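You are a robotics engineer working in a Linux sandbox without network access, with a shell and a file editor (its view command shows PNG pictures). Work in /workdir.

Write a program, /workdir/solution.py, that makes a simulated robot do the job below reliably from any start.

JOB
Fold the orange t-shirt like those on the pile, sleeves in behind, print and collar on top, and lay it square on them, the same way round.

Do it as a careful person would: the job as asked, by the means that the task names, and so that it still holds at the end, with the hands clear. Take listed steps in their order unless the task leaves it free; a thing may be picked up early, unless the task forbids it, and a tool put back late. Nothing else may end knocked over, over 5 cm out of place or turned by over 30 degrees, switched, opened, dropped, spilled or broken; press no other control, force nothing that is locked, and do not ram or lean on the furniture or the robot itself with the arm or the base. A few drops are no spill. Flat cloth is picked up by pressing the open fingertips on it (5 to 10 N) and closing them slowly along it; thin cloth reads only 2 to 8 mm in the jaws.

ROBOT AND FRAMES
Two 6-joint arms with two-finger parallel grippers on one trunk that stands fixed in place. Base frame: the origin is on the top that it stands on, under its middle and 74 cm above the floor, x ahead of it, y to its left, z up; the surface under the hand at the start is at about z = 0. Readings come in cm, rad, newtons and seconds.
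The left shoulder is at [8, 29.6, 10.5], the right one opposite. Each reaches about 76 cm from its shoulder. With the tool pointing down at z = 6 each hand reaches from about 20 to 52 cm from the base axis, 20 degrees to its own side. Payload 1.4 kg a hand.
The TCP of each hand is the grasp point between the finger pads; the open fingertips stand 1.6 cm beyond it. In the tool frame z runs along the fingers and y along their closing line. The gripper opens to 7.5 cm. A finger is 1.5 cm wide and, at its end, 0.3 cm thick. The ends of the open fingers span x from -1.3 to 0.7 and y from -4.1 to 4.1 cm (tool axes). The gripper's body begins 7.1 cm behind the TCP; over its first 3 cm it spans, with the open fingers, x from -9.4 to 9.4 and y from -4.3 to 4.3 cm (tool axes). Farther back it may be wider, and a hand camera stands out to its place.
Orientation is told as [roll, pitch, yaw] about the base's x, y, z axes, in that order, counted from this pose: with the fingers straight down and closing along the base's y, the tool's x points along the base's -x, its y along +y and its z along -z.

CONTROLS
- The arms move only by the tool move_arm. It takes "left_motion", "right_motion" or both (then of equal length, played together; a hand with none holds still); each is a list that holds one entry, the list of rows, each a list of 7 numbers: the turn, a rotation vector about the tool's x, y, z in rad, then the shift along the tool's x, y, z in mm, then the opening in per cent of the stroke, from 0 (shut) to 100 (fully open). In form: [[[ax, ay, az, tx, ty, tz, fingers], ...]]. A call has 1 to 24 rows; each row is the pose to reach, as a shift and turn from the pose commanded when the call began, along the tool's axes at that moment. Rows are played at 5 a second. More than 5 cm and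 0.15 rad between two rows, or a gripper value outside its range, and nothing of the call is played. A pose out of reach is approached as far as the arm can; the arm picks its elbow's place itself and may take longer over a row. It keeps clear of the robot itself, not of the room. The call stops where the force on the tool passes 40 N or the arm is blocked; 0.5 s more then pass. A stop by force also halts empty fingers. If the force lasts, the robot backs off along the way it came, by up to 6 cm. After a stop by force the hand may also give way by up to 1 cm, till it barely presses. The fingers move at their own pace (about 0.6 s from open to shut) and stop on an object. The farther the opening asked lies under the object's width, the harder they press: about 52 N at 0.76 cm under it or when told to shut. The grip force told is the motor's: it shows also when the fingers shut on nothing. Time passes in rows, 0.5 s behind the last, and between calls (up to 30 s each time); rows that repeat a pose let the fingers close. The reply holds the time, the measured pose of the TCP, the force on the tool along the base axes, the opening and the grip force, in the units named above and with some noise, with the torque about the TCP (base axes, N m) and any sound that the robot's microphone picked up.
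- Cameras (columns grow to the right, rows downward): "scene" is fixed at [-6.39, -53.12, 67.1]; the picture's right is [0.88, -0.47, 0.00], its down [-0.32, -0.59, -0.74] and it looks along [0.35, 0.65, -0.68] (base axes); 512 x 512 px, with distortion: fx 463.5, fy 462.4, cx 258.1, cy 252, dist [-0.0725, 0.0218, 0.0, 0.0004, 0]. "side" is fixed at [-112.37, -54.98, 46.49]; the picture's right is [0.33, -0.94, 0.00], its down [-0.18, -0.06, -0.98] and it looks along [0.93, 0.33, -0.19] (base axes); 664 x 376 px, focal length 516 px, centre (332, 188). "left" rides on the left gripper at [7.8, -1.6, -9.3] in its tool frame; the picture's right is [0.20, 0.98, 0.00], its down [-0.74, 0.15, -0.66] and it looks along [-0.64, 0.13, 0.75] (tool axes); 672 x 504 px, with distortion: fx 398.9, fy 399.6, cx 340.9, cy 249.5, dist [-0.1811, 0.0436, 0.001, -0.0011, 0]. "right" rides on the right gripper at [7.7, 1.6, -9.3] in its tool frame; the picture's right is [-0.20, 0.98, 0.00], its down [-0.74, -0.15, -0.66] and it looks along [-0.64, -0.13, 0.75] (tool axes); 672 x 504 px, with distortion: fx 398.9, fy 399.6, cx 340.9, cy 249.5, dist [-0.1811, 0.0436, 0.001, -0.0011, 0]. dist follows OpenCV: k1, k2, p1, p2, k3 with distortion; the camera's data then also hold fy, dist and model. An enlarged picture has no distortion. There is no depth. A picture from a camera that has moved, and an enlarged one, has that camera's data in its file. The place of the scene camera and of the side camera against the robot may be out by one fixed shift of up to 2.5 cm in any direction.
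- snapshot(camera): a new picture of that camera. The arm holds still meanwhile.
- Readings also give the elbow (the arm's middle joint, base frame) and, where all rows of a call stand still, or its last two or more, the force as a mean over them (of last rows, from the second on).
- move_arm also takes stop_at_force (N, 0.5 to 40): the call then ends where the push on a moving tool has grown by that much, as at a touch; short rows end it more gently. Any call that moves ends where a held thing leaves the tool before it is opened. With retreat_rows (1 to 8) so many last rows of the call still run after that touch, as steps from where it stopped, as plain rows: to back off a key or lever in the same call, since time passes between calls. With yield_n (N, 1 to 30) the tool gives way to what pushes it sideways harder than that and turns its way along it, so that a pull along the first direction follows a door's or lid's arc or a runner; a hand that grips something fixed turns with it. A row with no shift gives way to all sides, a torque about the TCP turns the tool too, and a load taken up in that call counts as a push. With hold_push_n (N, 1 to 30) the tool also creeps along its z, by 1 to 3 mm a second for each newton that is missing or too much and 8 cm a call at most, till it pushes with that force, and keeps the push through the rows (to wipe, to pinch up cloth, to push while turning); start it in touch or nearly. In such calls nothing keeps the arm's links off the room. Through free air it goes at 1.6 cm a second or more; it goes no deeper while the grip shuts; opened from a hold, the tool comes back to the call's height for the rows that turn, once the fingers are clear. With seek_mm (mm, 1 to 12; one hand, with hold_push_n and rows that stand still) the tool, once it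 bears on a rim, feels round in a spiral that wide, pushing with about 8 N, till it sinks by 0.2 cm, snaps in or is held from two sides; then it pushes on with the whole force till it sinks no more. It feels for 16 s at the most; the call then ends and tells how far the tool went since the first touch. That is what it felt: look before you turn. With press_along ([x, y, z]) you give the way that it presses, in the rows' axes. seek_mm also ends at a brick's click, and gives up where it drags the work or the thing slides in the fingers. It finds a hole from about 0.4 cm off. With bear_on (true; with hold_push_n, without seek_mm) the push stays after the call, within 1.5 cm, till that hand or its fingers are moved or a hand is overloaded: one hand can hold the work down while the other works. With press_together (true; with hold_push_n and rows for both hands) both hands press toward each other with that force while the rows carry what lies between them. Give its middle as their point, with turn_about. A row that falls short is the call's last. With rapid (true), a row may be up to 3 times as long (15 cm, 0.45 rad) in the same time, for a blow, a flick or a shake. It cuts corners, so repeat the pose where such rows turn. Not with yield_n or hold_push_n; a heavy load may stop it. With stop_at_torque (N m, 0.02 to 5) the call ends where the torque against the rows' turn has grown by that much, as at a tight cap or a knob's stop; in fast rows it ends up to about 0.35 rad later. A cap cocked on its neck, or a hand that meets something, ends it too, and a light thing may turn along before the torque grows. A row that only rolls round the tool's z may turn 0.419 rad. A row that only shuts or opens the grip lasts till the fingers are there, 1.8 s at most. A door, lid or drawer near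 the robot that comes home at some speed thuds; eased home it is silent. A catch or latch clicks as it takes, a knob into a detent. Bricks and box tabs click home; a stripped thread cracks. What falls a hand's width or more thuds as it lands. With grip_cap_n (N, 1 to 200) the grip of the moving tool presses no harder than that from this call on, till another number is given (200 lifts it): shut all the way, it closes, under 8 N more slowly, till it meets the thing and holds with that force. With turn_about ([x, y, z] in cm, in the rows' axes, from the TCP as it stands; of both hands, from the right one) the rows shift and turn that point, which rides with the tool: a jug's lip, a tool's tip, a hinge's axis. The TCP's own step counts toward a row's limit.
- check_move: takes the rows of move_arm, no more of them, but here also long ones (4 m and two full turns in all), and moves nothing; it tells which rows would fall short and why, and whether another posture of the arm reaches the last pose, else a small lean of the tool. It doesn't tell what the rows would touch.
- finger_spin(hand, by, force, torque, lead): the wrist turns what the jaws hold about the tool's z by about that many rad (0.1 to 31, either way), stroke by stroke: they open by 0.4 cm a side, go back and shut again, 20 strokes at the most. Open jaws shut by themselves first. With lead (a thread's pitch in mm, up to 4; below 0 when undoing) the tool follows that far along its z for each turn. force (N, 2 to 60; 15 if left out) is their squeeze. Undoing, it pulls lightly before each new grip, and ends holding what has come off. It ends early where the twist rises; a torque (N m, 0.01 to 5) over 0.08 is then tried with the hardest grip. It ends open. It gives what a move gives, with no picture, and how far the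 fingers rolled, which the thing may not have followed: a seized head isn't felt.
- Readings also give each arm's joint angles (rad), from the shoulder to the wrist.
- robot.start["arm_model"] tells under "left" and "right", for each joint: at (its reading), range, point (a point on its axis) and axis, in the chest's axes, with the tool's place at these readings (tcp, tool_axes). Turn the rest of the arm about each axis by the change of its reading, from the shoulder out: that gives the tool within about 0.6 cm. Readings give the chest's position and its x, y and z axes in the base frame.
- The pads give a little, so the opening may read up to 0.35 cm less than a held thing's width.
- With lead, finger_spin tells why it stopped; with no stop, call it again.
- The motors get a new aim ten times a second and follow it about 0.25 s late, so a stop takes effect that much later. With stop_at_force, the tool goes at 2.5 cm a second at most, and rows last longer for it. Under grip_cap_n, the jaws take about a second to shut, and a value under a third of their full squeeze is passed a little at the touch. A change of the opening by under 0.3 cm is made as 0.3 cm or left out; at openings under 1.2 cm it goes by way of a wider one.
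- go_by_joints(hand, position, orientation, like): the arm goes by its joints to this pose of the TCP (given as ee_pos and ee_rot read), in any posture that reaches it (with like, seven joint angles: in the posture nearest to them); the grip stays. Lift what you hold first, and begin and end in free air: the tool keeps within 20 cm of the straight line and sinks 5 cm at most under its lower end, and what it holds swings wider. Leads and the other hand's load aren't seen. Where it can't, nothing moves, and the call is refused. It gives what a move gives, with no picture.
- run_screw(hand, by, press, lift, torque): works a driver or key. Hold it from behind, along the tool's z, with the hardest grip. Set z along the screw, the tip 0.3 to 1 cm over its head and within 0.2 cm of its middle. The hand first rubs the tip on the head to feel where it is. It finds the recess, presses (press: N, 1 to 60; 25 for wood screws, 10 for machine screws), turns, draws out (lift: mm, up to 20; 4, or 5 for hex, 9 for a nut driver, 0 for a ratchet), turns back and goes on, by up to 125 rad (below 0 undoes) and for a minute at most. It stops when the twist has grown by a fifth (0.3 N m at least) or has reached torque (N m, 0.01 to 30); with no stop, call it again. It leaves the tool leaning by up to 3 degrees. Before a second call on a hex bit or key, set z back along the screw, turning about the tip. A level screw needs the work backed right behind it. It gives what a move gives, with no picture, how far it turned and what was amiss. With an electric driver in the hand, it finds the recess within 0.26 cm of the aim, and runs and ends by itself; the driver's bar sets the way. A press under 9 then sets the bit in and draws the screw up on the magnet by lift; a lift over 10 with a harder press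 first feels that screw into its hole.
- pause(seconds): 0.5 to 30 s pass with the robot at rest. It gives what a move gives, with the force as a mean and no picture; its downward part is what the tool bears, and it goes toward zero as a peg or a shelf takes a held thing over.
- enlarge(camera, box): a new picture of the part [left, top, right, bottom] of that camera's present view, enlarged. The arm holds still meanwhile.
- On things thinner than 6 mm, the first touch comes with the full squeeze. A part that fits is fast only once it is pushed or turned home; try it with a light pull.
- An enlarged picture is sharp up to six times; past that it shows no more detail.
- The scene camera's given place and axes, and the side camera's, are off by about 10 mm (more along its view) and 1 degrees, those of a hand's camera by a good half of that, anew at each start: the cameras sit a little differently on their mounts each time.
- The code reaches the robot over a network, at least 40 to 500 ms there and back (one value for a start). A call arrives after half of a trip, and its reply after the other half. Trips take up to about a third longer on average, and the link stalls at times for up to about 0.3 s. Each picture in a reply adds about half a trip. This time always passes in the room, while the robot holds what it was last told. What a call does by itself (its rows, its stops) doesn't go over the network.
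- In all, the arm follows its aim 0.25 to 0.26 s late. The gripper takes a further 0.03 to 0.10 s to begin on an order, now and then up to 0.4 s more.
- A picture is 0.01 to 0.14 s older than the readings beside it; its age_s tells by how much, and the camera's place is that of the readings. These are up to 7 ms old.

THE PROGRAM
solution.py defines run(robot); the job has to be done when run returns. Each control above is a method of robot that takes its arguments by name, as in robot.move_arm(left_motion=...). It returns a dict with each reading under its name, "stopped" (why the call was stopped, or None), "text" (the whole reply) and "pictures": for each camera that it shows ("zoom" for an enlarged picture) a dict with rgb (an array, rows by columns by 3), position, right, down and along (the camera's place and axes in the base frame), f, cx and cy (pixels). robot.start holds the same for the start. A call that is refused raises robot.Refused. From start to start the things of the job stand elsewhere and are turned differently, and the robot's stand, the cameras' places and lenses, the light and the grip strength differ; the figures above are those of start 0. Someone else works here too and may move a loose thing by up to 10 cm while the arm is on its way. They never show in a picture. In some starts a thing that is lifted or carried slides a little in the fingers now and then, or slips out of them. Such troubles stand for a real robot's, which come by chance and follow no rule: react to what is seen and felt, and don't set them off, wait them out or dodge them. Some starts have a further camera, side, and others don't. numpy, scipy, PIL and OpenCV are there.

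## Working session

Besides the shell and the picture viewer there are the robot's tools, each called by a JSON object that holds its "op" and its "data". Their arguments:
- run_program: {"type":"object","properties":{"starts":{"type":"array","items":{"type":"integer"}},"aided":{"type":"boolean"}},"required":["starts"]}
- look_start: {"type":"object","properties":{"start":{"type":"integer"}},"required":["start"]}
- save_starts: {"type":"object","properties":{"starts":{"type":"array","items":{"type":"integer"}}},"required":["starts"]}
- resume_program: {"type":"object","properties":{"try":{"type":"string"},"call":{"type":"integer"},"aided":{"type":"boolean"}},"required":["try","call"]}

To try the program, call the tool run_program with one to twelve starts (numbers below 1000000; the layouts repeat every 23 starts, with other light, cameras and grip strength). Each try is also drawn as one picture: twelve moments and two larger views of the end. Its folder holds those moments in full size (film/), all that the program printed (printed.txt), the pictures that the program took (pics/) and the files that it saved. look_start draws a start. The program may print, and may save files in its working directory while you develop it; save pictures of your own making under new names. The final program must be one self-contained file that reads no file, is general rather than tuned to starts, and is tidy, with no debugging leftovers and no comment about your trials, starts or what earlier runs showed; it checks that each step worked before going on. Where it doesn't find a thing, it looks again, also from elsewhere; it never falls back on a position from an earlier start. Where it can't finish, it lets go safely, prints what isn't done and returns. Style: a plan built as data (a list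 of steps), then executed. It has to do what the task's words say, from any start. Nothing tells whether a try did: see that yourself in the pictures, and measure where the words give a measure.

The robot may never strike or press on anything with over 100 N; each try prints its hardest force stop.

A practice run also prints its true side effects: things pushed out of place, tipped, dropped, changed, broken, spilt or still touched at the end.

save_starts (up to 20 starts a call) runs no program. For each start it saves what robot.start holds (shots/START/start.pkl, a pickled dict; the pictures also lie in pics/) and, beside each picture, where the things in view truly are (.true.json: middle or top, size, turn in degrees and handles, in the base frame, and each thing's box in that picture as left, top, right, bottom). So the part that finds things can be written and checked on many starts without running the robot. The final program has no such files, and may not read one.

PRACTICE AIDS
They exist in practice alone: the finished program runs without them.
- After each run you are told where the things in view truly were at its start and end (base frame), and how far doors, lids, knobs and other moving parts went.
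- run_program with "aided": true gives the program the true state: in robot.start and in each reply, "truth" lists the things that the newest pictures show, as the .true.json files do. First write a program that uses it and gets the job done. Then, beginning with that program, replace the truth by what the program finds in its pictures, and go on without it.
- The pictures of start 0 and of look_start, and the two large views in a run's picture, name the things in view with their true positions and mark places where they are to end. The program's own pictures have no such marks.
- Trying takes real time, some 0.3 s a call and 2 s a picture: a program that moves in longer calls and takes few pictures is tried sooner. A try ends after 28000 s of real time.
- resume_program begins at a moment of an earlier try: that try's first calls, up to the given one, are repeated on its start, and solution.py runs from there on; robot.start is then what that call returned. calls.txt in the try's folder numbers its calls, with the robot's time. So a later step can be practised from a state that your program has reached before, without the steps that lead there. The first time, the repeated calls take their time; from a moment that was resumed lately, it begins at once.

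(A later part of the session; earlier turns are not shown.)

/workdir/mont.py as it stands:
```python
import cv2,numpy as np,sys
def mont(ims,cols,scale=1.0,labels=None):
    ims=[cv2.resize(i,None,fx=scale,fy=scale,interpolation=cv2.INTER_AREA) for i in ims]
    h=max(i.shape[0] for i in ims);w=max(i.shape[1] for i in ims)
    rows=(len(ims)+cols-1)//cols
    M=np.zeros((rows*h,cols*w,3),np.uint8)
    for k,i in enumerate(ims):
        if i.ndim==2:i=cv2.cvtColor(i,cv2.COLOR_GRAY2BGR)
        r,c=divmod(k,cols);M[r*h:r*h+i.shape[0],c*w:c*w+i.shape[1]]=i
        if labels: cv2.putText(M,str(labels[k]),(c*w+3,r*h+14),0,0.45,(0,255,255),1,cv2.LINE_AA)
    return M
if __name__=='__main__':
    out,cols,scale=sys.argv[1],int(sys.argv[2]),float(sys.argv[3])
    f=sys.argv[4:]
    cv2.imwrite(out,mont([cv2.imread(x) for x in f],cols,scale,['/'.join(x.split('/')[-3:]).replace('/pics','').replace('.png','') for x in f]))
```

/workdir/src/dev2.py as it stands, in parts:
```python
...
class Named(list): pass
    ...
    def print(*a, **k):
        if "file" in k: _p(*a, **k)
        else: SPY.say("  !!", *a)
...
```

```bash
cd /workdir && cat src/p8_moves.py src/p9_places.py
```

```text
# ---------------------------------------------------------------- the moves of folding
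# Each gives sets of grips to choose from. The side that is folded first is the one at positive "out".

BITE = 2.8
HELD_SIDE = np.array([[15.0, 1.5], [24.5, 35.0]])


def either_way(grips):
    return [dict(zip(hands, grips)) for hands in (HANDS, HANDS[::-1])]


def lay_out(shirt, ends, goal, drop, height=0.0):
    """Hang cloth up by one or two points of its rim, given by hand, and lay it down toward a line."""
    inwards = {hand: shirt.inward(end) for hand, end in ends.items()}
    held = [end + BITE * inwards[hand] for hand, end in ends.items()]
    line, grips = held[-1] - held[0], {}
    span, turn = (np.linalg.norm(line) + 3.0, wrap(goal.collar - bearing(line))) if len(ends) == 2 else (0.0, 0.0)
    for hand, point, up in zip(ends, held, (-span / 2, span / 2)):
        path = [stop(point, 12 + 6 * height, give=3, speed=18)]
        path += [stop(goal.on_table([out, share * up]), z, turn, lean * goal.axes[0], give, speed)
                 for out, z, share, lean, give, speed in (
                     (8 - drop, drop + 7, 1, 0, 5, 25), (-drop, drop + 1, 1, -0.2, 3, 15),
                     (-0.25 * drop, 0.25 * drop + 3, 0.97, -0.4, 2, 20), (0, 3, 0.93, -0.7, 2, 15))]
        grips[hand] = Grip(ends[hand], inwards[hand], path, 3.2, 0.7, 4.5, height)
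    return [grips]


def side_lay(shirt, ends, goal, width):
    """Hang the shirt by a hem corner and that side's sleeve, lay it flat and fold the held side in."""
    corner, sleeve = ends.values()
    line, out, fold, grips = unit(sleeve - corner), goal.axes[0], width / 2, {}
    turn = wrap(bearing((SLEEVE_END - HEM_CORNER) @ goal.axes) - bearing(line))
    for (hand, end), (held, up), sign in zip(ends.items(), HELD_SIDE, (-1, 1)):
        path = [stop(end + BITE * shirt.inward(end), 10, give=3, speed=18)]
        for foot, slope, shift, lift, pull, lean, give, speed in (
                (-27, 1.57, 7, 4.5, 0.8, 0.0, 4.0, 25), (-27, 1.57, -0.5, 2.0, 1.2, -0.2, 1.5, 12),
                (-22, 1.50, 0, 0.0, 0.7, -0.2, 0.8, 15), (-10, 1.36, 0, 0.0, 0.7, -0.3, 1.0, 16),
                (2, 1.03, 0, 0.5, 0.7, -0.4, 0.8, 16), (fold, 1.0, 0, 0.8, 0.6, -0.3, 0.6, 12),
                (fold, 1.57, 0, 0.3, 0.3, 0.1, 0.5, 14), (fold, np.pi, 1.2, 1.2, 0.3, 0.8, 0.3, 12)):
            place = goal.on_table([foot + shift + (held - foot) * np.cos(slope), up + sign * pull])
            path.append(stop(place, lift + (held - foot) * np.sin(slope), turn, lean * out, give, speed))
        grips[hand] = Grip(end, shirt.inward(end) - sign * line, path, 3.0, 0.5)
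    return [grips]


def arch(start, goal, land, turns=(0.0, 0.0), splay=0.0):
    """The path that folds cloth over, so that the part in the air always hangs straight down."""
    back, top = unit(start - goal), (np.linalg.norm(start - goal) + land) / 2
    turns = np.interp([0.35, 0.65, 1.0], [0, 1], turns)
    return [stop(start - 0.85 * top * back, 0.85 * top, turns[0], splay + 0.1 * back, 0.9, 16),
            stop(start - 1.15 * top * back, 0.85 * top, turns[1], splay + 0.4 * back, 0.5, 12),
            stop(goal, land, turns[2], splay + 0.9 * back, 0.3, 12)]


def side_fold(shape, folds, corners):
    """Take the hem corner and the sleeve's end of the side that is still out, and fold it in."""
    choices = []
    for corner, fold, bite, ways in zip(corners, folds, (2.3, BITE),
                                        ([[0.4, 0.92], [0.87, 0.5]], [[0.9, -0.45], [0.3, -0.95]])):
        choices.append([])
        for way in ways @ shape.axes:
            held = corner + bite * way
            goal = shape.on_table(mirrored(shape.on_shirt(held)) - [2 * fold + 1.7, 0])
            choices[-1].append(Grip(corner, way, arch(held, goal, 1.2), bite))
    return [option for grips in itertools.product(*choices) for option in either_way(grips)]


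def towed(strip, distance, turn):
    """Where a strip comes to lie when it is towed by its shoulders."""
    return Placement(strip.origin + distance * heading(strip.collar + turn / 2), strip.collar + turn, strip.sense)


def half_fold(strip, length, corners, tow):
    """Take a strip's shoulders, tow it by them and lay them on its hem."""
    grips, height = [], min(3.0 + 0.25 * tow[0], 8.0)
    for corner, sign in zip(corners, (-1, 1)):
        inward = unit(np.array([-sign, -1.0]))
        held, path = strip.on_shirt(corner) + 2.2 * inward, []
        for share in (0.1, 0.55, 1.0):
            moved = towed(strip, share * tow[0], share * tow[1])
            splay = -0.3 * sign * moved.axes[0]
            path.append(stop(moved.on_table(held - [0, height ** 2 / 30]), height, share * tow[1], splay, 0.4, 10))
        path += arch(moved.on_table(held), moved.on_table([held[0] + 0.7 * sign, length - held[1] - 3.2]), 1.8,
                     (tow[1], tow[1] + 1.3 * sign * strip.sense), splay)
        grips.append(Grip(corner, inward @ strip.axes, path[0 if tow[0] else 3:], 2.2, 0.4))
    return either_way(grips)


def folded(strip, length=LENGTH):
    """The axes of the packet that a strip becomes: from the middle of its fold, out to its left."""
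    return Placement(strip.on_table([0, length / 2]), strip.collar + np.pi, -1)


def drag(shape, handles, goal, height=0.0):
    """Slide flat cloth to another place by handles: points of its rim, with the way into the cloth."""
    turn, grips = wrap(goal.collar - shape.collar), []
    middle, bite = handles[:, :2].mean(0), 4.2 if height else BITE
    for handle in handles:
        inward, path = unit(handle[2:]), []
        for share, z in ((0.15, 1.8), (0.55, 2.0), (0.95, 1.8), (1.0, 0.6)):
            between = Placement((1 - share) * shape.on_table(middle) + share * goal.on_table(middle),
                                shape.collar + share * turn, shape.sense)
            path.append(stop(between.on_table(handle[:2] + (1.5 if height else 2.2) * inward - middle), height + z, share * turn, speed=10))
        grips.append(Grip(shape.on_table(handle[:2]), inward @ shape.axes, path, bite, 0.5, bite + 1.2, height))
    return either_way(grips)


def delivery(packet, corners, goal, top):
    """Take both layers of a packet near its open corners, hang it up and lay it down fold first."""
    turn, grips = wrap(goal.collar - packet.collar), {}
    for hand, corner in zip(HANDS, corners):
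        inward = unit(np.array([-SIDE[hand], -0.2]))
        (out, hang), splay = packet.on_shirt(corner) + 3.0 * inward, -0.4 * SIDE[hand]
        path = [stop(packet.on_table([out, share * hang]), z, 0, [splay, lean] @ packet.axes, give, 12)
                for share, z, lean, give in ((0.9, 0.4 * hang, 0, 1), (0.6, 0.85 * hang, 0.2, 2), (0.4, hang + 5, 0.3, 4))]
        halfway = Placement((packet.on_table([0, 0.4 * hang]) + goal.origin) / 2, packet.collar + turn / 2, packet.sense)
        path.append(stop(halfway.on_table([out, 0]), top + hang + 4, turn / 2, [splay, 0.3] @ halfway.axes, 6, 16))
        path += [stop(goal.on_table([out, up]), top + z, turn, [splay, lean] @ goal.axes, give, speed)
                 for up, z, lean, give, speed in (
                     (0, hang + 3, 0.3, 2, 16), (2.5, hang - 1, 0.3, 0.6, 7), (0.55 * hang, 0.65 * hang, 0.2, 0.6, 10),
                     (0.85 * hang, 0.35 * hang, 0, 0.6, 10), (hang, 3.0, 0, 0.6, 8), (hang - 0.3, 1.5, 0, 0.6, 8))]
        grips[hand] = Grip(corner, inward @ packet.axes, path, 3.8, 0.3, 5.2, 0.3, 0.12)
    return [grips]


# ---------------------------------------------------------------- choosing where to work
# The costs take one placement or many at once.

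TOWS = [(distance, bend * distance) for distance in (0, 6, 11, 16, 21, 26) for bend in (0, -0.016, 0.016)][2:]


def placements(cost, random, near=None, count=4):
    """Placements that cost little and differ from each other, as (cost, placement), the best first."""
    def placed(poses):
        return Placement(poses[..., :2], poses[..., 2], poses[..., 3])

    if near:
        poses = random.normal([*near.origin, near.collar, near.sense], [12, 12, 0.35, 0], (1500, 4))
    else:
        poses = np.c_[random.uniform([-5, -45, -np.pi], [65, 45, np.pi], (8000, 3)), random.choice([-1, 1], 8000)]
    for spread in (3.0, 2.0, 1.0):
        poses = np.repeat(poses[np.argsort(cost(placed(poses)))[:len(poses) // 20]], 8 if len(poses) > 2000 else 16, 0)
        poses = poses + spread * random.normal(size=poses.shape) * [1, 1, 0.04, 0]
    costs = cost(placed(poses))
    for _ in range(count):
        best = poses[costs.argmin()]
        yield costs.min(), placed(best)
        costs = costs + 999 * (np.linalg.norm((poses - best) * [1, 1, 25, 9], axis=1) < (6.0 if near else 3.0))


def pair_awkwardness(room, first, second, heights=0.0):
    """The awkwardness of two tracks, with each given to the hand that suits it."""
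    return np.minimum(room.awkwardness(first, second, heights), room.awkwardness(second, first, heights))


def lay_out_cost(room, goal, hands, span, drop):
    """For laying out cloth that hangs `drop` cm down from one or two hands."""
    heights = np.array([drop + 1, drop / 2, 3])
    tracks = {hand: goal.on_table([[-drop, up], [-drop / 2, up], [0, up]]) for hand, up in zip(hands, (-span / 2, span / 2))}
    covered = goal.on_table(box(np.clip(span + 5, 16, 42), -drop, 2)[:, ::-1])
    if len(hands) == 2:
        return room.overlap(covered) + room.awkwardness(**tracks, heights=heights)
    return room.overlap(covered) + room.strain(hands[0], tracks[hands[0]], heights).sum(-1)


def packet_cost(room, packet, width):
    """For taking a packet near its open corners."""
    grips = np.array([[width / 2, LENGTH / 2 - 4.5], [width / 2 - 3, 8.0]])
    return (room.awkwardness(packet.on_table(grips), packet.on_table(mirrored(grips)), [0, 22])
            + 30.0 * soft_excess(np.abs(wrap(packet.collar - room.pile.collar)) - 1.2, 0.15) ** 2)


def tow_costs(room, strip, width):
    """For each of the tows, the cost of the half fold and of the grip after it."""
    shoulder, costs = np.array([[width / 2 - 1, LENGTH - 4], [width / 2 - 1, 1]]), []
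    for distance, turn in TOWS:
        moved = towed(strip, distance, turn)
        tracks = (np.concatenate([strip.on_table(points[:1]), moved.on_table(points)], -2)
                  for points in (shoulder, mirrored(shoulder)))
        costs.append(pair_awkwardness(room, *tracks, [0, 6, 1]) + room.overlap(moved.on_table(box(width, 0, 30)[::2]))
                     + np.sqrt(1 + packet_cost(room, folded(moved), width)) + 0.08 * distance + 3.0 * abs(turn))
    return np.array(costs)


def half_open(width):
    """Points on and in the shirt with its first side folded in."""
    return np.concatenate([np.minimum(PATTERN[::4], [width / 2, 99]), box(14, 6, 40) - [3, 0]])


def spread_cost(room, shape, width, hands):
    """For laying the shirt out by hem corner and sleeve, held in these hands, and folding its other side in."""
    tracks = shape.on_table([[-22, 1], [-8, 1], [2, 1], [13, 1]]), shape.on_table([[-27, 36], [-5, 36], [8, 36], [18, 36]])
    ends = [shape.on_table(mirrored([corner])) for corner in (HEM_CORNER, SLEEVE_END)]
    return (room.awkwardness(**dict(zip(hands, tracks)), heights=[44, 28, 15, 5])
            + 2.0 * room.awkwardness(**dict(zip(hands, ends))) + room.overlap(shape.on_table(half_open(width))))


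def work_places(room, width, hands, random):
    """The best places for the whole of the folding, as (cost, placement)."""
    def cost(shapes):
        costs = spread_cost(room, shapes, width, hands)
        best = np.argsort(costs)[:600]
        later = tow_costs(room, Placement(shapes.origin[best], shapes.collar[best], shapes.sense[best]), width).min(0)
        costs += 30.0
        costs[best] += 1.5 * np.sqrt(later) - 30.0
        return costs

    return list(placements(cost, random))


def drags(room, shape, handles, cost, random):
    """Places that cost less, to which flat cloth can be drawn without pushing any of it, as (handles, goal)."""
    def total(goal, pair):
        start, end = np.broadcast_arrays(shape.on_table(handles[:, :2]), goal.on_table(handles[:, :2]))
        way = np.linalg.norm(end - start, axis=-1)
        pulled = np.maximum(*(((end - start) * unit((start + end)[..., [index], :] - start - end + 1e-9)).sum(-1)
                              for index in pair))
        pushed = np.delete(np.maximum(0.85 * way - pulled, 0), pair, -1)
        tracks = (np.stack([start[..., index, :], end[..., index, :]], -2) for index in pair)
        return cost(goal) + pair_awkwardness(room, *tracks, [0, 2]) + 4.0 * (pushed ** 2).sum(-1) + 0.1 * way.max(-1)

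    found = [(value, handles[list(pair)], goal) for pair in itertools.combinations(range(len(handles)), 2)
             for value, goal in placements(lambda goal: total(goal, pair), random, shape)]
    return [entry[1:] for entry in sorted(found, key=lambda entry: entry[0])[:12]]


def square_on(pile, size):
    return Placement(pile.centre - size[1] / 2 * pile.axes[1], pile.collar, -1)


def landing(pile, size):
    """The packet's axes on the pile, or as near to it as both arms reach."""
    goal = square_on(pile, size)
    for hand, (up, reach) in itertools.product(HANDS, ((2.0, 76.5), (size[1] - 5, 78.5))):
        way = goal.on_table([SIDE[hand] * (size[0] / 2 - 3), up]) - ARM_BASE[hand]
        goal.origin -= max(np.linalg.norm(way) - reach, 0) * unit(way)
    return goal
```

```bash
cd /workdir && cat src/pa_steps.py src/pb_plan.py
```

```text
# ---------------------------------------------------------------- the steps
# A step proposes moves, the best first. Each is given as its sets of grips, the points that the
# shirt should cover after it, and what is known of the job once it has been made.

class Job:
    """The robot, and what is known of the room and the shirt."""

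    def __init__(self, robot):
        self.room = Room()
        self.arms = Arms(robot, self.room)
        self.eyes = Eyes(robot, self.arms)
        self.random = np.random.default_rng(0)
        self.free_place, self.last_held = np.array([25.0, 0.0]), np.array([[25.0, 0.0]])
        self.shirt = self.form = self.shape = self.width = self.places = self.packet = None
        self.untangled, self.laid, self.height = 0, 0, 0.4

    def explore(self):
        middle = survey(self.arms, self.eyes)
        self.width = self.room.pile.size[0] + 0.5
        self.places = {hands: work_places(self.room, self.width, hands, self.random) for hands in (HANDS, HANDS[::-1])}
        self.look(ring(middle, 16.0))

    def views_of_pile(self):
        pile = self.room.pile
        return self.eyes.look_around(nearest_hand(pile.centre), ring(pile.centre, 19.0), 3, 46.0, 0.7)

    def look(self, expected):
        """See how the shirt lies: where it is expected, else anywhere on the table, else on the pile."""
        for points in () if self.packet else (expected, ring(self.free_place, 36.0)):
            with contextlib.suppress(Failure):
                self.shirt = self.eyes.outline(points, self.height)
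                return
        pile = self.room.pile
        self.shirt = Outline(self.views_of_pile(), Grid(pile.centre, 32, 0.25), None, pile.top + 0.5)

    def attempt(self, proposals):
        """Make the first move that is possible and look at the outcome; tell whether there was one."""
        for options, covered, known in proposals:
            move = possible(self.room, options)
            if move:
                break
        else:
            return False
        try:
            perform(self.arms, move)
            self.last_held = np.array([grip.path[-1][:2] for grip in move.grips.values()])
        except Failure as failure:
            print(f"A move had to be broken off: {failure}.")
            with contextlib.suppress(Failure):
                let_go(self.arms, self.free_place)
            covered = self.shirt.rim[::25]
        self.look(covered)
        return True


def string_out(job):
    """Draw the shirt out by one of its ends."""
    shirt, room = job.shirt, job.room
    ends = sorted((point for _, point in shirt.corners()[:7]),
                  key=lambda point: job.random.normal() - np.linalg.norm(point - shirt.centre)
                  - 0.3 * np.linalg.norm(point - job.last_held, axis=1).min())
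    height = room.pile.top if shirt.height > room.pile.top else 0.0
    for end in shirt.centre + 2.0 * job.random.normal(size=(3, 2)) if height else ends:
        for hand in sorted(HANDS, key=lambda hand: room.strain(hand, end)):
            def cost(goal):
                return (lay_out_cost(room, goal, [hand], 0.0, 48.0)
                        + pair_awkwardness(room, goal.on_table([[2, 0], [-3, 0]]), goal.on_table([[-49, 4], [-49, -4]])))

            for _, goal in placements(cost, job.random, count=2):
                yield lay_out(shirt, {hand: end}, goal, 48.0, height), goal.on_table(box(18, -52, 4)[:, ::-1])


def stretch(job, pairs, drop):
    """Lay the shirt out by two points of its rim, so that what hung down can be taken next."""
    room = job.room
    for pair in pairs:
        for hands in (HANDS, HANDS[::-1]):
            ends, span = dict(zip(hands, pair)), np.linalg.norm(pair[0] - pair[1])

            def cost(goal):
                far = (goal.on_table([[-0.6 * drop, up], [-0.95 * drop, up]]) for up in (-18, 18))
                return lay_out_cost(room, goal, hands, span - 2, drop) + 0.5 * pair_awkwardness(room, *far)

            if room.awkwardness(ends["left"][None], ends["right"][None]) < 40:
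                for _, goal in placements(cost, job.random, count=2):
                    yield lay_out(job.shirt, ends, goal, drop), goal.on_table(box(max(span, 44), -drop - 2, 4)[:, ::-1])


def stretch_ends(job):
    pairs = sorted(itertools.combinations([point for _, point in job.shirt.corners()[:5]], 2),
                   key=lambda pair: -np.linalg.norm(pair[0] - pair[1]))
    return stretch(job, [pair for pair in pairs[:3] if np.linalg.norm(pair[0] - pair[1]) > 36], 29.0)


def stretch_corners(job):
    def worth(pair):
        return sum(min(angle, 1.5) + 0.03 * min(np.linalg.norm(point - job.last_held, axis=1).min(), 20)
                   + 0.1 * job.random.normal() for angle, point in pair)

    pairs = [pair for pair in itertools.combinations(job.shirt.corners()[:6], 2)
             if 22 < np.linalg.norm(pair[0][1] - pair[1][1]) < 46]
    return stretch(job, [[point for _, point in pair] for pair in sorted(pairs, key=worth, reverse=True)[:4]], 40.0)


UNTANGLING = [string_out, string_out, stretch_ends, stretch_corners, stretch_corners]


def lay_by_side(job, pair):
    """Lay the shirt out at the work place by a hem corner and a sleeve, or first turn it for the other hands."""
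    room, best = job.room, min(job.places, key=lambda hands: job.places[hands][0][0])
    for cost, goal, hands in sorted(((*place, hands) for hands in job.places for place in job.places[hands]), key=lambda place: place[0]):
        if cost < job.places[best][0][0] + 5.0:
            yield side_lay(job.shirt, dict(zip(hands, pair)), goal, job.width), goal.on_table(half_open(job.width))

    def turn_cost(goal):
        ends = (goal.on_table([[1, up], [-3, up]]) for up in (-19, 19))
        return (lay_out_cost(room, goal, best[::-1], 33.0, 24.0) + room.awkwardness(**dict(zip(best, ends)))
                + 0.3 * room.overlap(goal.on_table(box(36, -36, -24)[:, ::-1])))

    for _, goal in placements(turn_cost, job.random):
        yield lay_out(job.shirt, dict(zip(best[::-1], pair)), goal, 24.0), goal.on_table(box(46, -36, 4)[:, ::-1])


def spread(job):
    """Untangle the shirt till one of its sides shows, and lay it out by that."""
    loose = {"packet": None, "height": 0.4}
    for score, side in fit_pattern(job.shirt, SIDE_WEIGHTS)[:3]:
        if score > 0.54 and job.laid < 7:
            for proposal in lay_by_side(job, side_ends(job.shirt, side)):
                yield *proposal, {"laid": job.laid + 1, "untangled": 3, **loose}
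    first = job.untangled if job.shirt.area > 650 or job.untangled < 3 else 0
    for index in (first + np.arange(len(UNTANGLING))) % len(UNTANGLING):
        for proposal in UNTANGLING[index](job):
            yield *proposal, {"laid": 0, "untangled": index + 1, **loose}


def fold_side(job):
    shape = job.form.shape
    folds = job.width / 2 + 0.5 * (job.width / 2 - job.form.size)
    yield side_fold(shape, folds, job.form.handles), shape.on_table(box(25, -2, 49)), {"laid": 0, "untangled": 0}


def slide(job, handles, cost, next_moves):
    """Draw the folded cloth by two of some handles to a place where the next move comes easily."""
    room, shape, size = job.room, job.form.shape, job.form.size
    covered, handles, doubtful = box(size[0], 0, size[1]), np.array(handles, float), []
    handles[:, :2] = [shape.on_shirt(job.shirt.nearest(point)) for point in shape.on_table(handles[:, :2])]
    for pair, goal in drags(room, shape, handles, lambda goal: cost(goal) + room.overlap(goal.on_table(covered)), job.random):
        proposal = drag(shape, pair, goal), goal.on_table(box(size[0] + 4, -2, size[1] + 2)), {"shape": goal}
        moves = (possible(room, options)
                 for options, *_ in next_moves(Form(goal, size, goal.on_table(shape.on_shirt(np.array(job.form.handles))))))
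        if any(move and move.cost < 2.6 for move in itertools.islice(moves, 2)):
            yield proposal
        else:
            doubtful.append(proposal)
    yield from doubtful


def fold_in_half(job):
    width, length = job.form.size

    def folds(strip):
        costs = tow_costs(job.room, strip.shape, width)
        for index in np.argsort(costs)[:4]:
            packet = folded(towed(strip.shape, *TOWS[index]), length)
            if costs[index] < 40:
                yield (half_fold(strip.shape, length, strip.handles, TOWS[index]), packet.on_table(box(27, -3, 27)),
                       {"shape": packet, "height": 1.3})

    yield from folds(job.form)
    yield from slide(job, [[sign * width / 2, up, -sign, 0] for up in (4, length - 7) for sign in (-1, 1)],
                     lambda goal: tow_costs(job.room, goal, width).min(0), folds)


def deliver(job):
    packet, size, pile = job.form.shape, job.form.size, job.room.pile
    beside = Pile(packet.on_table([0, size[1] / 2]), packet.collar, size, 2.0)
    pile = job.room.pile = find_pile(job.views_of_pile(), Grid(pile.centre, 28, 0.25), pile.top, beside) or pile
    known = {"packet": (size, packet.on_shirt(job.shirt.emblem()) * [-1, 1] - [0, size[1] / 2])}

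    def deliveries(form):
        yield delivery(form.shape, form.handles, landing(pile, size), pile.top), None, known

    yield from deliveries(job.form)
    yield from slide(job, [[sign * size[0] / 2, up, -sign, way] for up, way in ((0, 1), (size[1] - 5, 0)) for sign in (-1, 1)],
                     lambda goal: packet_cost(job.room, goal, size[0]), deliveries)


def square_up(job):
    """Pull the packet by the one point of its rim that brings all its corners nearest to the pile's."""
    packet, size, pile = job.form.shape, job.form.size, job.room.pile
    goal, middle, gyration = square_on(pile, size), np.array([0, size[1] / 2]), 0.4 * size.mean()
    wanted = np.r_[goal.on_table(middle) - packet.on_table(middle), gyration * wrap(goal.collar - packet.collar)]
    pulls = []
    for out, up, *inward in NUDGE_HANDLES:
        handle = size * [out, up]
        lever = (handle - middle) @ packet.axes / gyration
        effect = np.array([[1, 0], [0, 1], [-lever[1], lever[0]]])
        ways = heading(bearing(-np.array(inward) @ packet.axes) + np.array([-0.6, 0.6])).T
        shares, left_over = optimize.nnls(effect @ ways, wanted)
        pulls.append((left_over, np.r_[handle, inward], effect @ ways @ shares))
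    for left_over, handle, motion in sorted(pulls, key=lambda pull: pull[0]):
        if left_over < 0.8 * np.linalg.norm(wanted):
            collar = packet.collar + motion[2] / gyration
            moved = Placement(packet.on_table(middle) + motion[:2] - middle[1] * heading(collar), collar, packet.sense)
            yield drag(packet, handle[None], moved, pile.top), None, {}


NUDGE_HANDLES = [(sign * out, up, -sign * across, along) for sign in (-1, 1) for out, up, across, along in (
    (0.0, 0.0, 0, 1), (0.25, 0.0, 0, 1), (0.48, 0.02, 1, 1), (0.5, 0.3, 1, 0), (0.5, 0.5, 1, 0), (0.5, 0.8, 1, -0.3))]


def is_half_open(job):
    return as_half_open(job.shirt, job.width)


def is_strip(job):
    return as_strip(job.shirt, job.shape, job.width)


def is_packet(job):
    return None if job.shirt.height > job.room.pile.top else as_packet(job.shirt, job.shape, job.room.pile.size + [0.7, 1.5])


def is_stacked(job):
    return as_stacked(job.shirt, job.room.pile, *job.packet) if job.packet else None


def is_square(job):
    form, pile = is_stacked(job), job.room.pile
    if not form:
        return None
    misses = form.handles - square_on(pile, form.size).on_table(CORNERS * form.size)
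    return form if np.abs(misses @ pile.axes.T).max() < 1.8 else None


# ---------------------------------------------------------------- the plan

Step = collections.namedtuple("Step", "name propose check tries")
PLAN = [
    Step("spread the shirt on its face and fold one side in", spread, is_half_open, 40),
    Step("fold its other side in", fold_side, is_strip, 4),
    Step("fold its collar over onto its hem", fold_in_half, is_packet, 6),
    Step("lay it on the pile", deliver, is_stacked, 6),
    Step("set it square on the pile", square_up, is_square, 4),
]
MOST_MOVES = 60


def execute(job, plan):
    """Work through the plan, yielding how many of its steps are done.

    After each move the shirt is looked at, and the work goes on from the last step whose outcome holds."""
    done = tries = 0
    for _ in range(MOST_MOVES):
        before = done
        if tries < plan[done].tries and job.attempt(plan[done].propose(job)):
            while done < len(plan) and holds(job, plan[done]):
                done += 1
            while 0 < done <= before and not holds(job, plan[done - 1]):
                done -= 1
        elif 0 < done < len(plan) - 1:
            done, job.laid = 0, 99
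        else:
            raise Failure("no move is left to try")
        tries = tries + 1 if done == before else 0
        yield done
        if done == len(plan):
            return
    raise Failure("too many moves did not work")


def holds(job, step):
    form = step.check(job)
    if form:
        job.form, job.shape = form, form.shape
    return bool(form)


def run(robot):
    job, done = Job(robot), 0
    try:
        job.explore()
        for done in execute(job, PLAN):
            pass
        print("The shirt is folded and lies square on the pile.")
    except (Failure, robot.Refused) as failure:
        with contextlib.suppress(Failure, robot.Refused):
            let_go(job.arms, job.free_place)
        print(f"Stopped, as {failure}. Not done: {'; '.join(step.name for step in PLAN[done:])}.")
```

```bash
cd /workdir && rm -f v/m.png && python3 mont.py v/m.png 6 0.5 runs/034_start0/top*.png && python3 -c "
from PIL import Image; print(Image.open('v/m.png').size, Image.open('runs/034_start0/top00.png').size)"
```

```text
(1200, 600) (400, 400)
```

```bash
cd /workdir && rm -f v/m.png && python3 mont.py v/m.png 6 0.8 runs/034_start0/top*.png && cat src/dev2.py
```

```text
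# ---- development only
import os, pickle, time, traceback, re, sys
np.set_printoptions(precision=1, suppress=True, linewidth=200)
class Spy:
    def __init__(s, robot):
        s.r = robot; s.start = robot.start; s.Refused = robot.Refused; s.n = -1; s.t0 = time.time(); s.f = open("dev.txt", "w", buffering=1); s.g = open("brief.txt", "w", buffering=1); s.tag = ""
        s.truth = None; s.piles = []; s.t = 0; s.keep("start", {}, robot.start); s.looks = 0; s.begin = s.t
    def keep(s, name, k, r):
        r2 = dict(r); r2["pictures"] = {c: {**p, "rgb": None} for c, p in (r.get("pictures") or {}).items()}
        for c, p in (r.get("pictures") or {}).items():
            if name in ("start", "snapshot", "enlarge"): r2["pictures"][c]["png"] = cv2.imencode(".png", np.ascontiguousarray(p["rgb"]), [cv2.IMWRITE_PNG_COMPRESSION, 1])[1]
        if "arms" in vars(s): r2["state"] = {n: dict(getattr(s.arms, n)) for n in ("command", "joints", "lead", "bias", "opening")}
        with open("log.pkl", "ab") as f: pickle.dump((name, k, r2, s.tag), f)
        s.n += 1; s.t = r.get("t", s.t)
        if name == "pause": s.pause_at = s.n
        T = r.get("truth") or []
        for t in T:
            if "neck" in t: s.truth = t
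        if [t for t in T if "yaw" in t]: s.piles = [t for t in T if "yaw" in t]
    def say(s, *a): print(*a, file=s.f); print(*a, file=s.g)
    def __getattr__(s, name):
        def call(**k):
            r = getattr(s.r, name)(**k); s.keep(name, k, r)
            f = lambda v: "(%.1f,%.1f,%.1f)" % tuple(v)
            line = f"#{s.n} {s.tag} {name[:4]} real={time.time()-s.t0:.0f}"
            if "t" in r: line += f" t={r['t']:.1f}"
            for h in HANDS:
                if h + "_motion" in k:
                    s.arms.reading = r; m = s.arms.measured(h)[0]; e = m - s.arms.pose(h)[0]
                    line += f" {h[0].upper()}{len(k[h+'_motion'][0])}{f(m)} e{f(e)} F{f(r[h+'_force'])} w{r[h+'_width']}"
            odd = [l for l in r["text"].split("\n") if "out of reach" in l or "sound" in l or "heard" in l]
            if odd or r["stopped"]: s.say(line, r["stopped"] or "", *odd)
            else: print(line, file=s.f)
            return r
        return call
def draw(shirt, name, marks=(), lines=(), text=""):
    g = Grid(shirt.centre, *((20, 0.1) if shirt.height > 1 else (36, 0.18))); acc = 0; ws = 1e-12; height = shirt.height + 0.5
    for v in shirt.views:
        w = (v.steepness(g) ** 6 * (v.from_above(v.clear, g, height) > 0.99))[..., None]; acc = acc + w * v.from_above(v.rgb, g, height); ws = ws + w
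    im = np.ascontiguousarray((acc / ws)[::-1, ::-1, ::-1].astype(np.uint8)); n = len(im) - 1
    px = lambda p: (n - ((np.asarray(p)[..., :2] - g.corner) / g.cell)[..., ::-1]).round().astype(np.int32)
    for p in px(shirt.rim[::6]): cv2.circle(im, tuple(map(int, p)), 0, (0, 255, 255), -1)
    for l in lines: cv2.polylines(im, [px(l)], True, (255, 255, 0), 1)
    for t, p in marks: cv2.circle(im, tuple(map(int, px(p))), 2, (255, 0, 0), -1); cv2.putText(im, t, tuple(map(int, px(p) + 3)), 0, 0.5, (255, 0, 0), 1 + t.isupper())
    cv2.putText(im, text, (3, n - 6), 0, 0.6, (0, 255, 0), 2)
    cv2.imwrite(name, im)
class Enough(Exception): pass
LIMIT, REAL, BASE, SNAP = 9999, 3000, None, True
KEEP = ("free_place", "last_held", "form", "shape", "width", "places", "packet", "untangled", "laid", "height")
_run, _Job, _possible, _holds, _pinch, _release = run, Job, possible, holds, pinch, release
def picture(job, marks=(), text=""):
    r = SPY; t = r.truth; p = job.room.pile
    draw(job.shirt, "top%02d.png" % (r.looks - 1), list(marks) + (list(zip("hhssn", t["own_corners"] + [t["neck"]])) if t else []),
         [square_on(p, p.size).on_table(CORNERS * p.size)] + ([job.form.handles] if job.packet and len(job.form.handles) == 4 else []), text)
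class Job(_Job):
    def __init__(s, robot):
        global JOB
        JOB = s; now = robot.start
        if BASE: old = pickle.load(open("/workdir/runs/%s/state%02d.pkl" % BASE, "rb")); robot.start = old["start"]
        super().__init__(robot); robot.arms = s.arms
        if BASE:
            s.old = old; s.arms.reading = now; vars(s.arms).update(old["arms"]); s.eyes.mount_error = old["mount"]
            s.room.walls, s.room.edges = old["walls"]; s.room.pile = Pile(*old["pile"]); vars(s).update(thaw(old["job"]))
    def explore(s):
        SPY.tag = "survey"
        if BASE:
            views = [View.__new__(View) for _ in s.old["views"]]
            for v, o in zip(views, s.old["views"]): vars(v).update(o)
            h = s.old["height"]; p = s.room.pile; SPY.looks = 1
            s.shirt = Outline(views, Grid(p.centre, 32, 0.25), None, h) if h > p.top else Outline(views, Grid((28, 0), 58, 0.25), p, h)
            return
        super().explore(); room = s.room
        SPY.say("SURVEY", [(round(np.degrees(bearing(n))), float(o)) for n, o in room.walls + room.edges], *["%s %.0f %s %d %d" % (h[1], p[0][0], p[0][1].origin, np.degrees(p[0][1].collar), p[0][1].sense) for h, p in s.places.items()])
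    def look(s, expected):
        r = SPY; r.tag = "look%d" % r.looks; super().look(expected); r.tag = "work"; t = r.truth; p = s.room.pile; o = s.shirt
        r.say("LOOK %d @%d t=%.0f real=%.0f cpu=%.0f area %.0f print %.0f views %d" % (r.looks, r.pause_at, r.t, time.time() - r.t0, time.process_time(), o.area, o.print_area, len(o.views)))
        if p is not getattr(s, "told", None):
            s.told = p; r.say("   pile", p.centre, "%.1f" % (np.degrees(p.collar) - 90), p.size, "%.1f" % p.top, "true", *[(q["centre"][:2], q["yaw"]) for q in r.piles])
        if s.packet and t and r.piles:
            q = r.piles[0]; ax = heading(np.radians(q["yaw"] + np.array([0, 90]))); L = lambda v: (np.array(v)[..., :2] - q["centre"][:2]) @ ax.T
            r.say("   TRUE corners", *L(t["corners"]), "neck", L(t["neck"]), "top", t["top_z"], "piles", *[(q["centre"][:2], q["yaw"]) for q in r.piles])
        start = dict(r.start); start["pictures"] = {c: {**q, "rgb": None} for c, q in start["pictures"].items()}
        pickle.dump({"start": start, "arms": {n: getattr(s.arms, n) for n in ("command", "joints", "lead", "bias", "opening", "misread")}, "mount": s.eyes.mount_error, "walls": (s.room.walls, s.room.edges),
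                     "pile": (p.centre, p.collar, p.size, p.top), "job": freeze({k: getattr(s, k) for k in KEEP}), "height": o.height, "truth": t, "piles": r.piles, "call": r.pause_at,
                     "views": [{k: x for k, x in vars(v).items() if k not in ("green", "warmth")} for v in o.views]}, open("state%02d.pkl" % r.looks, "wb"))
        r.looks += 1; picture(s)
    def attempt(s, proposals):
        if SPY.t - SPY.begin > LIMIT or time.time() - SPY.t0 > REAL: raise Enough()
        s.misses = 0; made = super().attempt(proposals)
        if not made: SPY.say("   NO MOVE after", s.misses)
        return made
def freeze(x):
    if isinstance(x, Placement): return ("P", x.origin, x.collar, x.sense)
    if isinstance(x, Form): return ("F", freeze(x.shape), x.size, x.handles)
    if isinstance(x, dict): return {k: freeze(v) for k, v in x.items()}
    return type(x)(freeze(v) for v in x) if isinstance(x, (list, tuple)) else x
def thaw(x):
    if isinstance(x, tuple) and isinstance(x[0], str): return (Placement if x[0] == "P" else Form)(*thaw(x[1:]))
    if isinstance(x, dict): return {k: thaw(v) for k, v in x.items()}
    return type(x)(thaw(v) for v in x) if isinstance(x, (list, tuple)) else x
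class Named(list): pass
def named(f):
    def g(*a, **k):
        o = Named(f(*a, **k)); o.name = f.__name__ + "/" + sys._getframe(1).f_code.co_name
        o.info = " ".join("%s %d %d" % (x.origin, np.degrees(x.collar), x.sense) if isinstance(x, Placement) else str(x) for x in a if isinstance(x, (Placement, tuple, float))); return o
    return g
for _n in "lay_out side_lay side_fold half_fold drag delivery".split(): globals()[_n] = named(globals()[_n])
def possible(room, options):
    m = _possible(room, options)
    if not m or sys._getframe(1).f_code.co_name != "attempt": JOB.misses = getattr(JOB, "misses", 0) + 1; return m
    SPY.say("  >", options.name, options.info, "cost %.1f after %d" % (m.cost, JOB.misses), *[h[0].upper() + str(g.point) for h, g in m.grips.items()])
    picture(JOB, [(h[0].upper(), g.point) for h, g in m.grips.items()], options.name); JOB.doing = options.name
    return m
def holds(job, step):
    ok = _holds(job, step)
    if ok: f = job.form; SPY.say("   ok", step.check.__name__, f.shape.origin, "%.0f" % np.degrees(f.shape.collar), f.size); picture(job, text=step.check.__name__)
    return ok
def snap(*cams):
    for c in cams:
        if SNAP: SPY.snapshot(camera=c)
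def pinch(arms, move):
    _pinch(arms, move); SPY.say("   widths", *[arms.width(h) for h in move.grips])
    if JOB.doing[:4] in ("half", "deli") or JOB.packet: snap(*move.grips)
def release(arms, hands):
    if JOB.doing[:4] in ("half", "deli"): snap(*hands)
    _release(arms, hands)
def run(robot):
    global SPY, print
    SPY = Spy(robot); _p = print
    def print(*a, **k):
        if "file" in k: _p(*a, **k)
        else: SPY.say("  !!", *a)
    try: _run(SPY)
    except Enough: SPY.say("ENOUGH")
    except Exception: SPY.say(traceback.format_exc())
```

View /workdir/v/m.png

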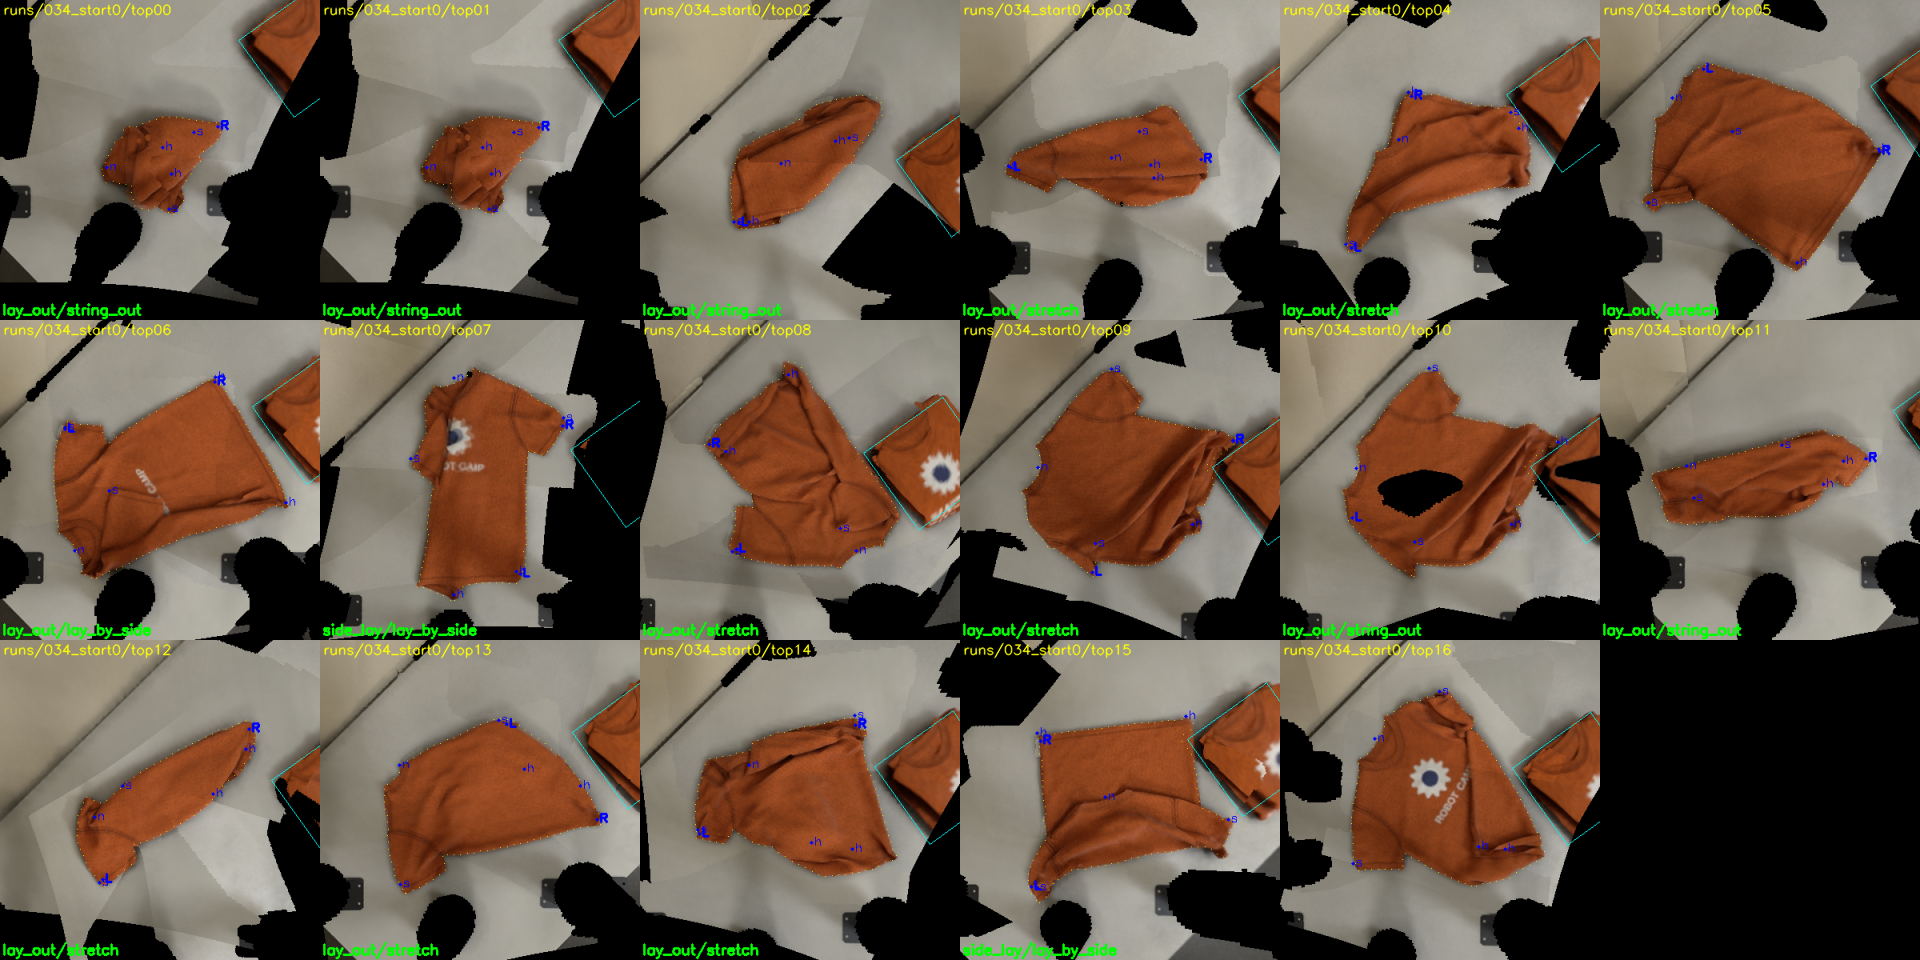

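```bash
cd /workdir && cat > pairs.py <<'E'
import sys,re,glob,subprocess,os
run,pat=sys.argv[1:3]; files=[]
for d in sorted(glob.glob('runs/%s_start*'%run),key=lambda d:int(d.split('start')[1])):
    n=None
    for l in open(d+'/brief.txt'):
        m=re.match(r'LOOK (\d+)',l)
        if m: n=int(m.group(1))
        if l.startswith('  >') and re.search(pat,l) and os.path.exists('%s/top%02d.png'%(d,n+1)):
            files+=['%s/top%02d.png'%(d,n),'%s/top%02d.png'%(d,n+1)]
a,b=(int(sys.argv[3]),int(sys.argv[4])) if len(sys.argv)>3 else (0,12)
print(len(files)//2)
if os.path.exists('v/m.png'): os.remove('v/m.png')
subprocess.run(['python3','mont.py','v/m.png',sys.argv[5] if len(sys.argv)>5 else '8',sys.argv[6] if len(sys.argv)>6 else '0.6']+files[2*a:2*b])
E
python3 pairs.py 034 side_lay 0 20
```

```text
57
```

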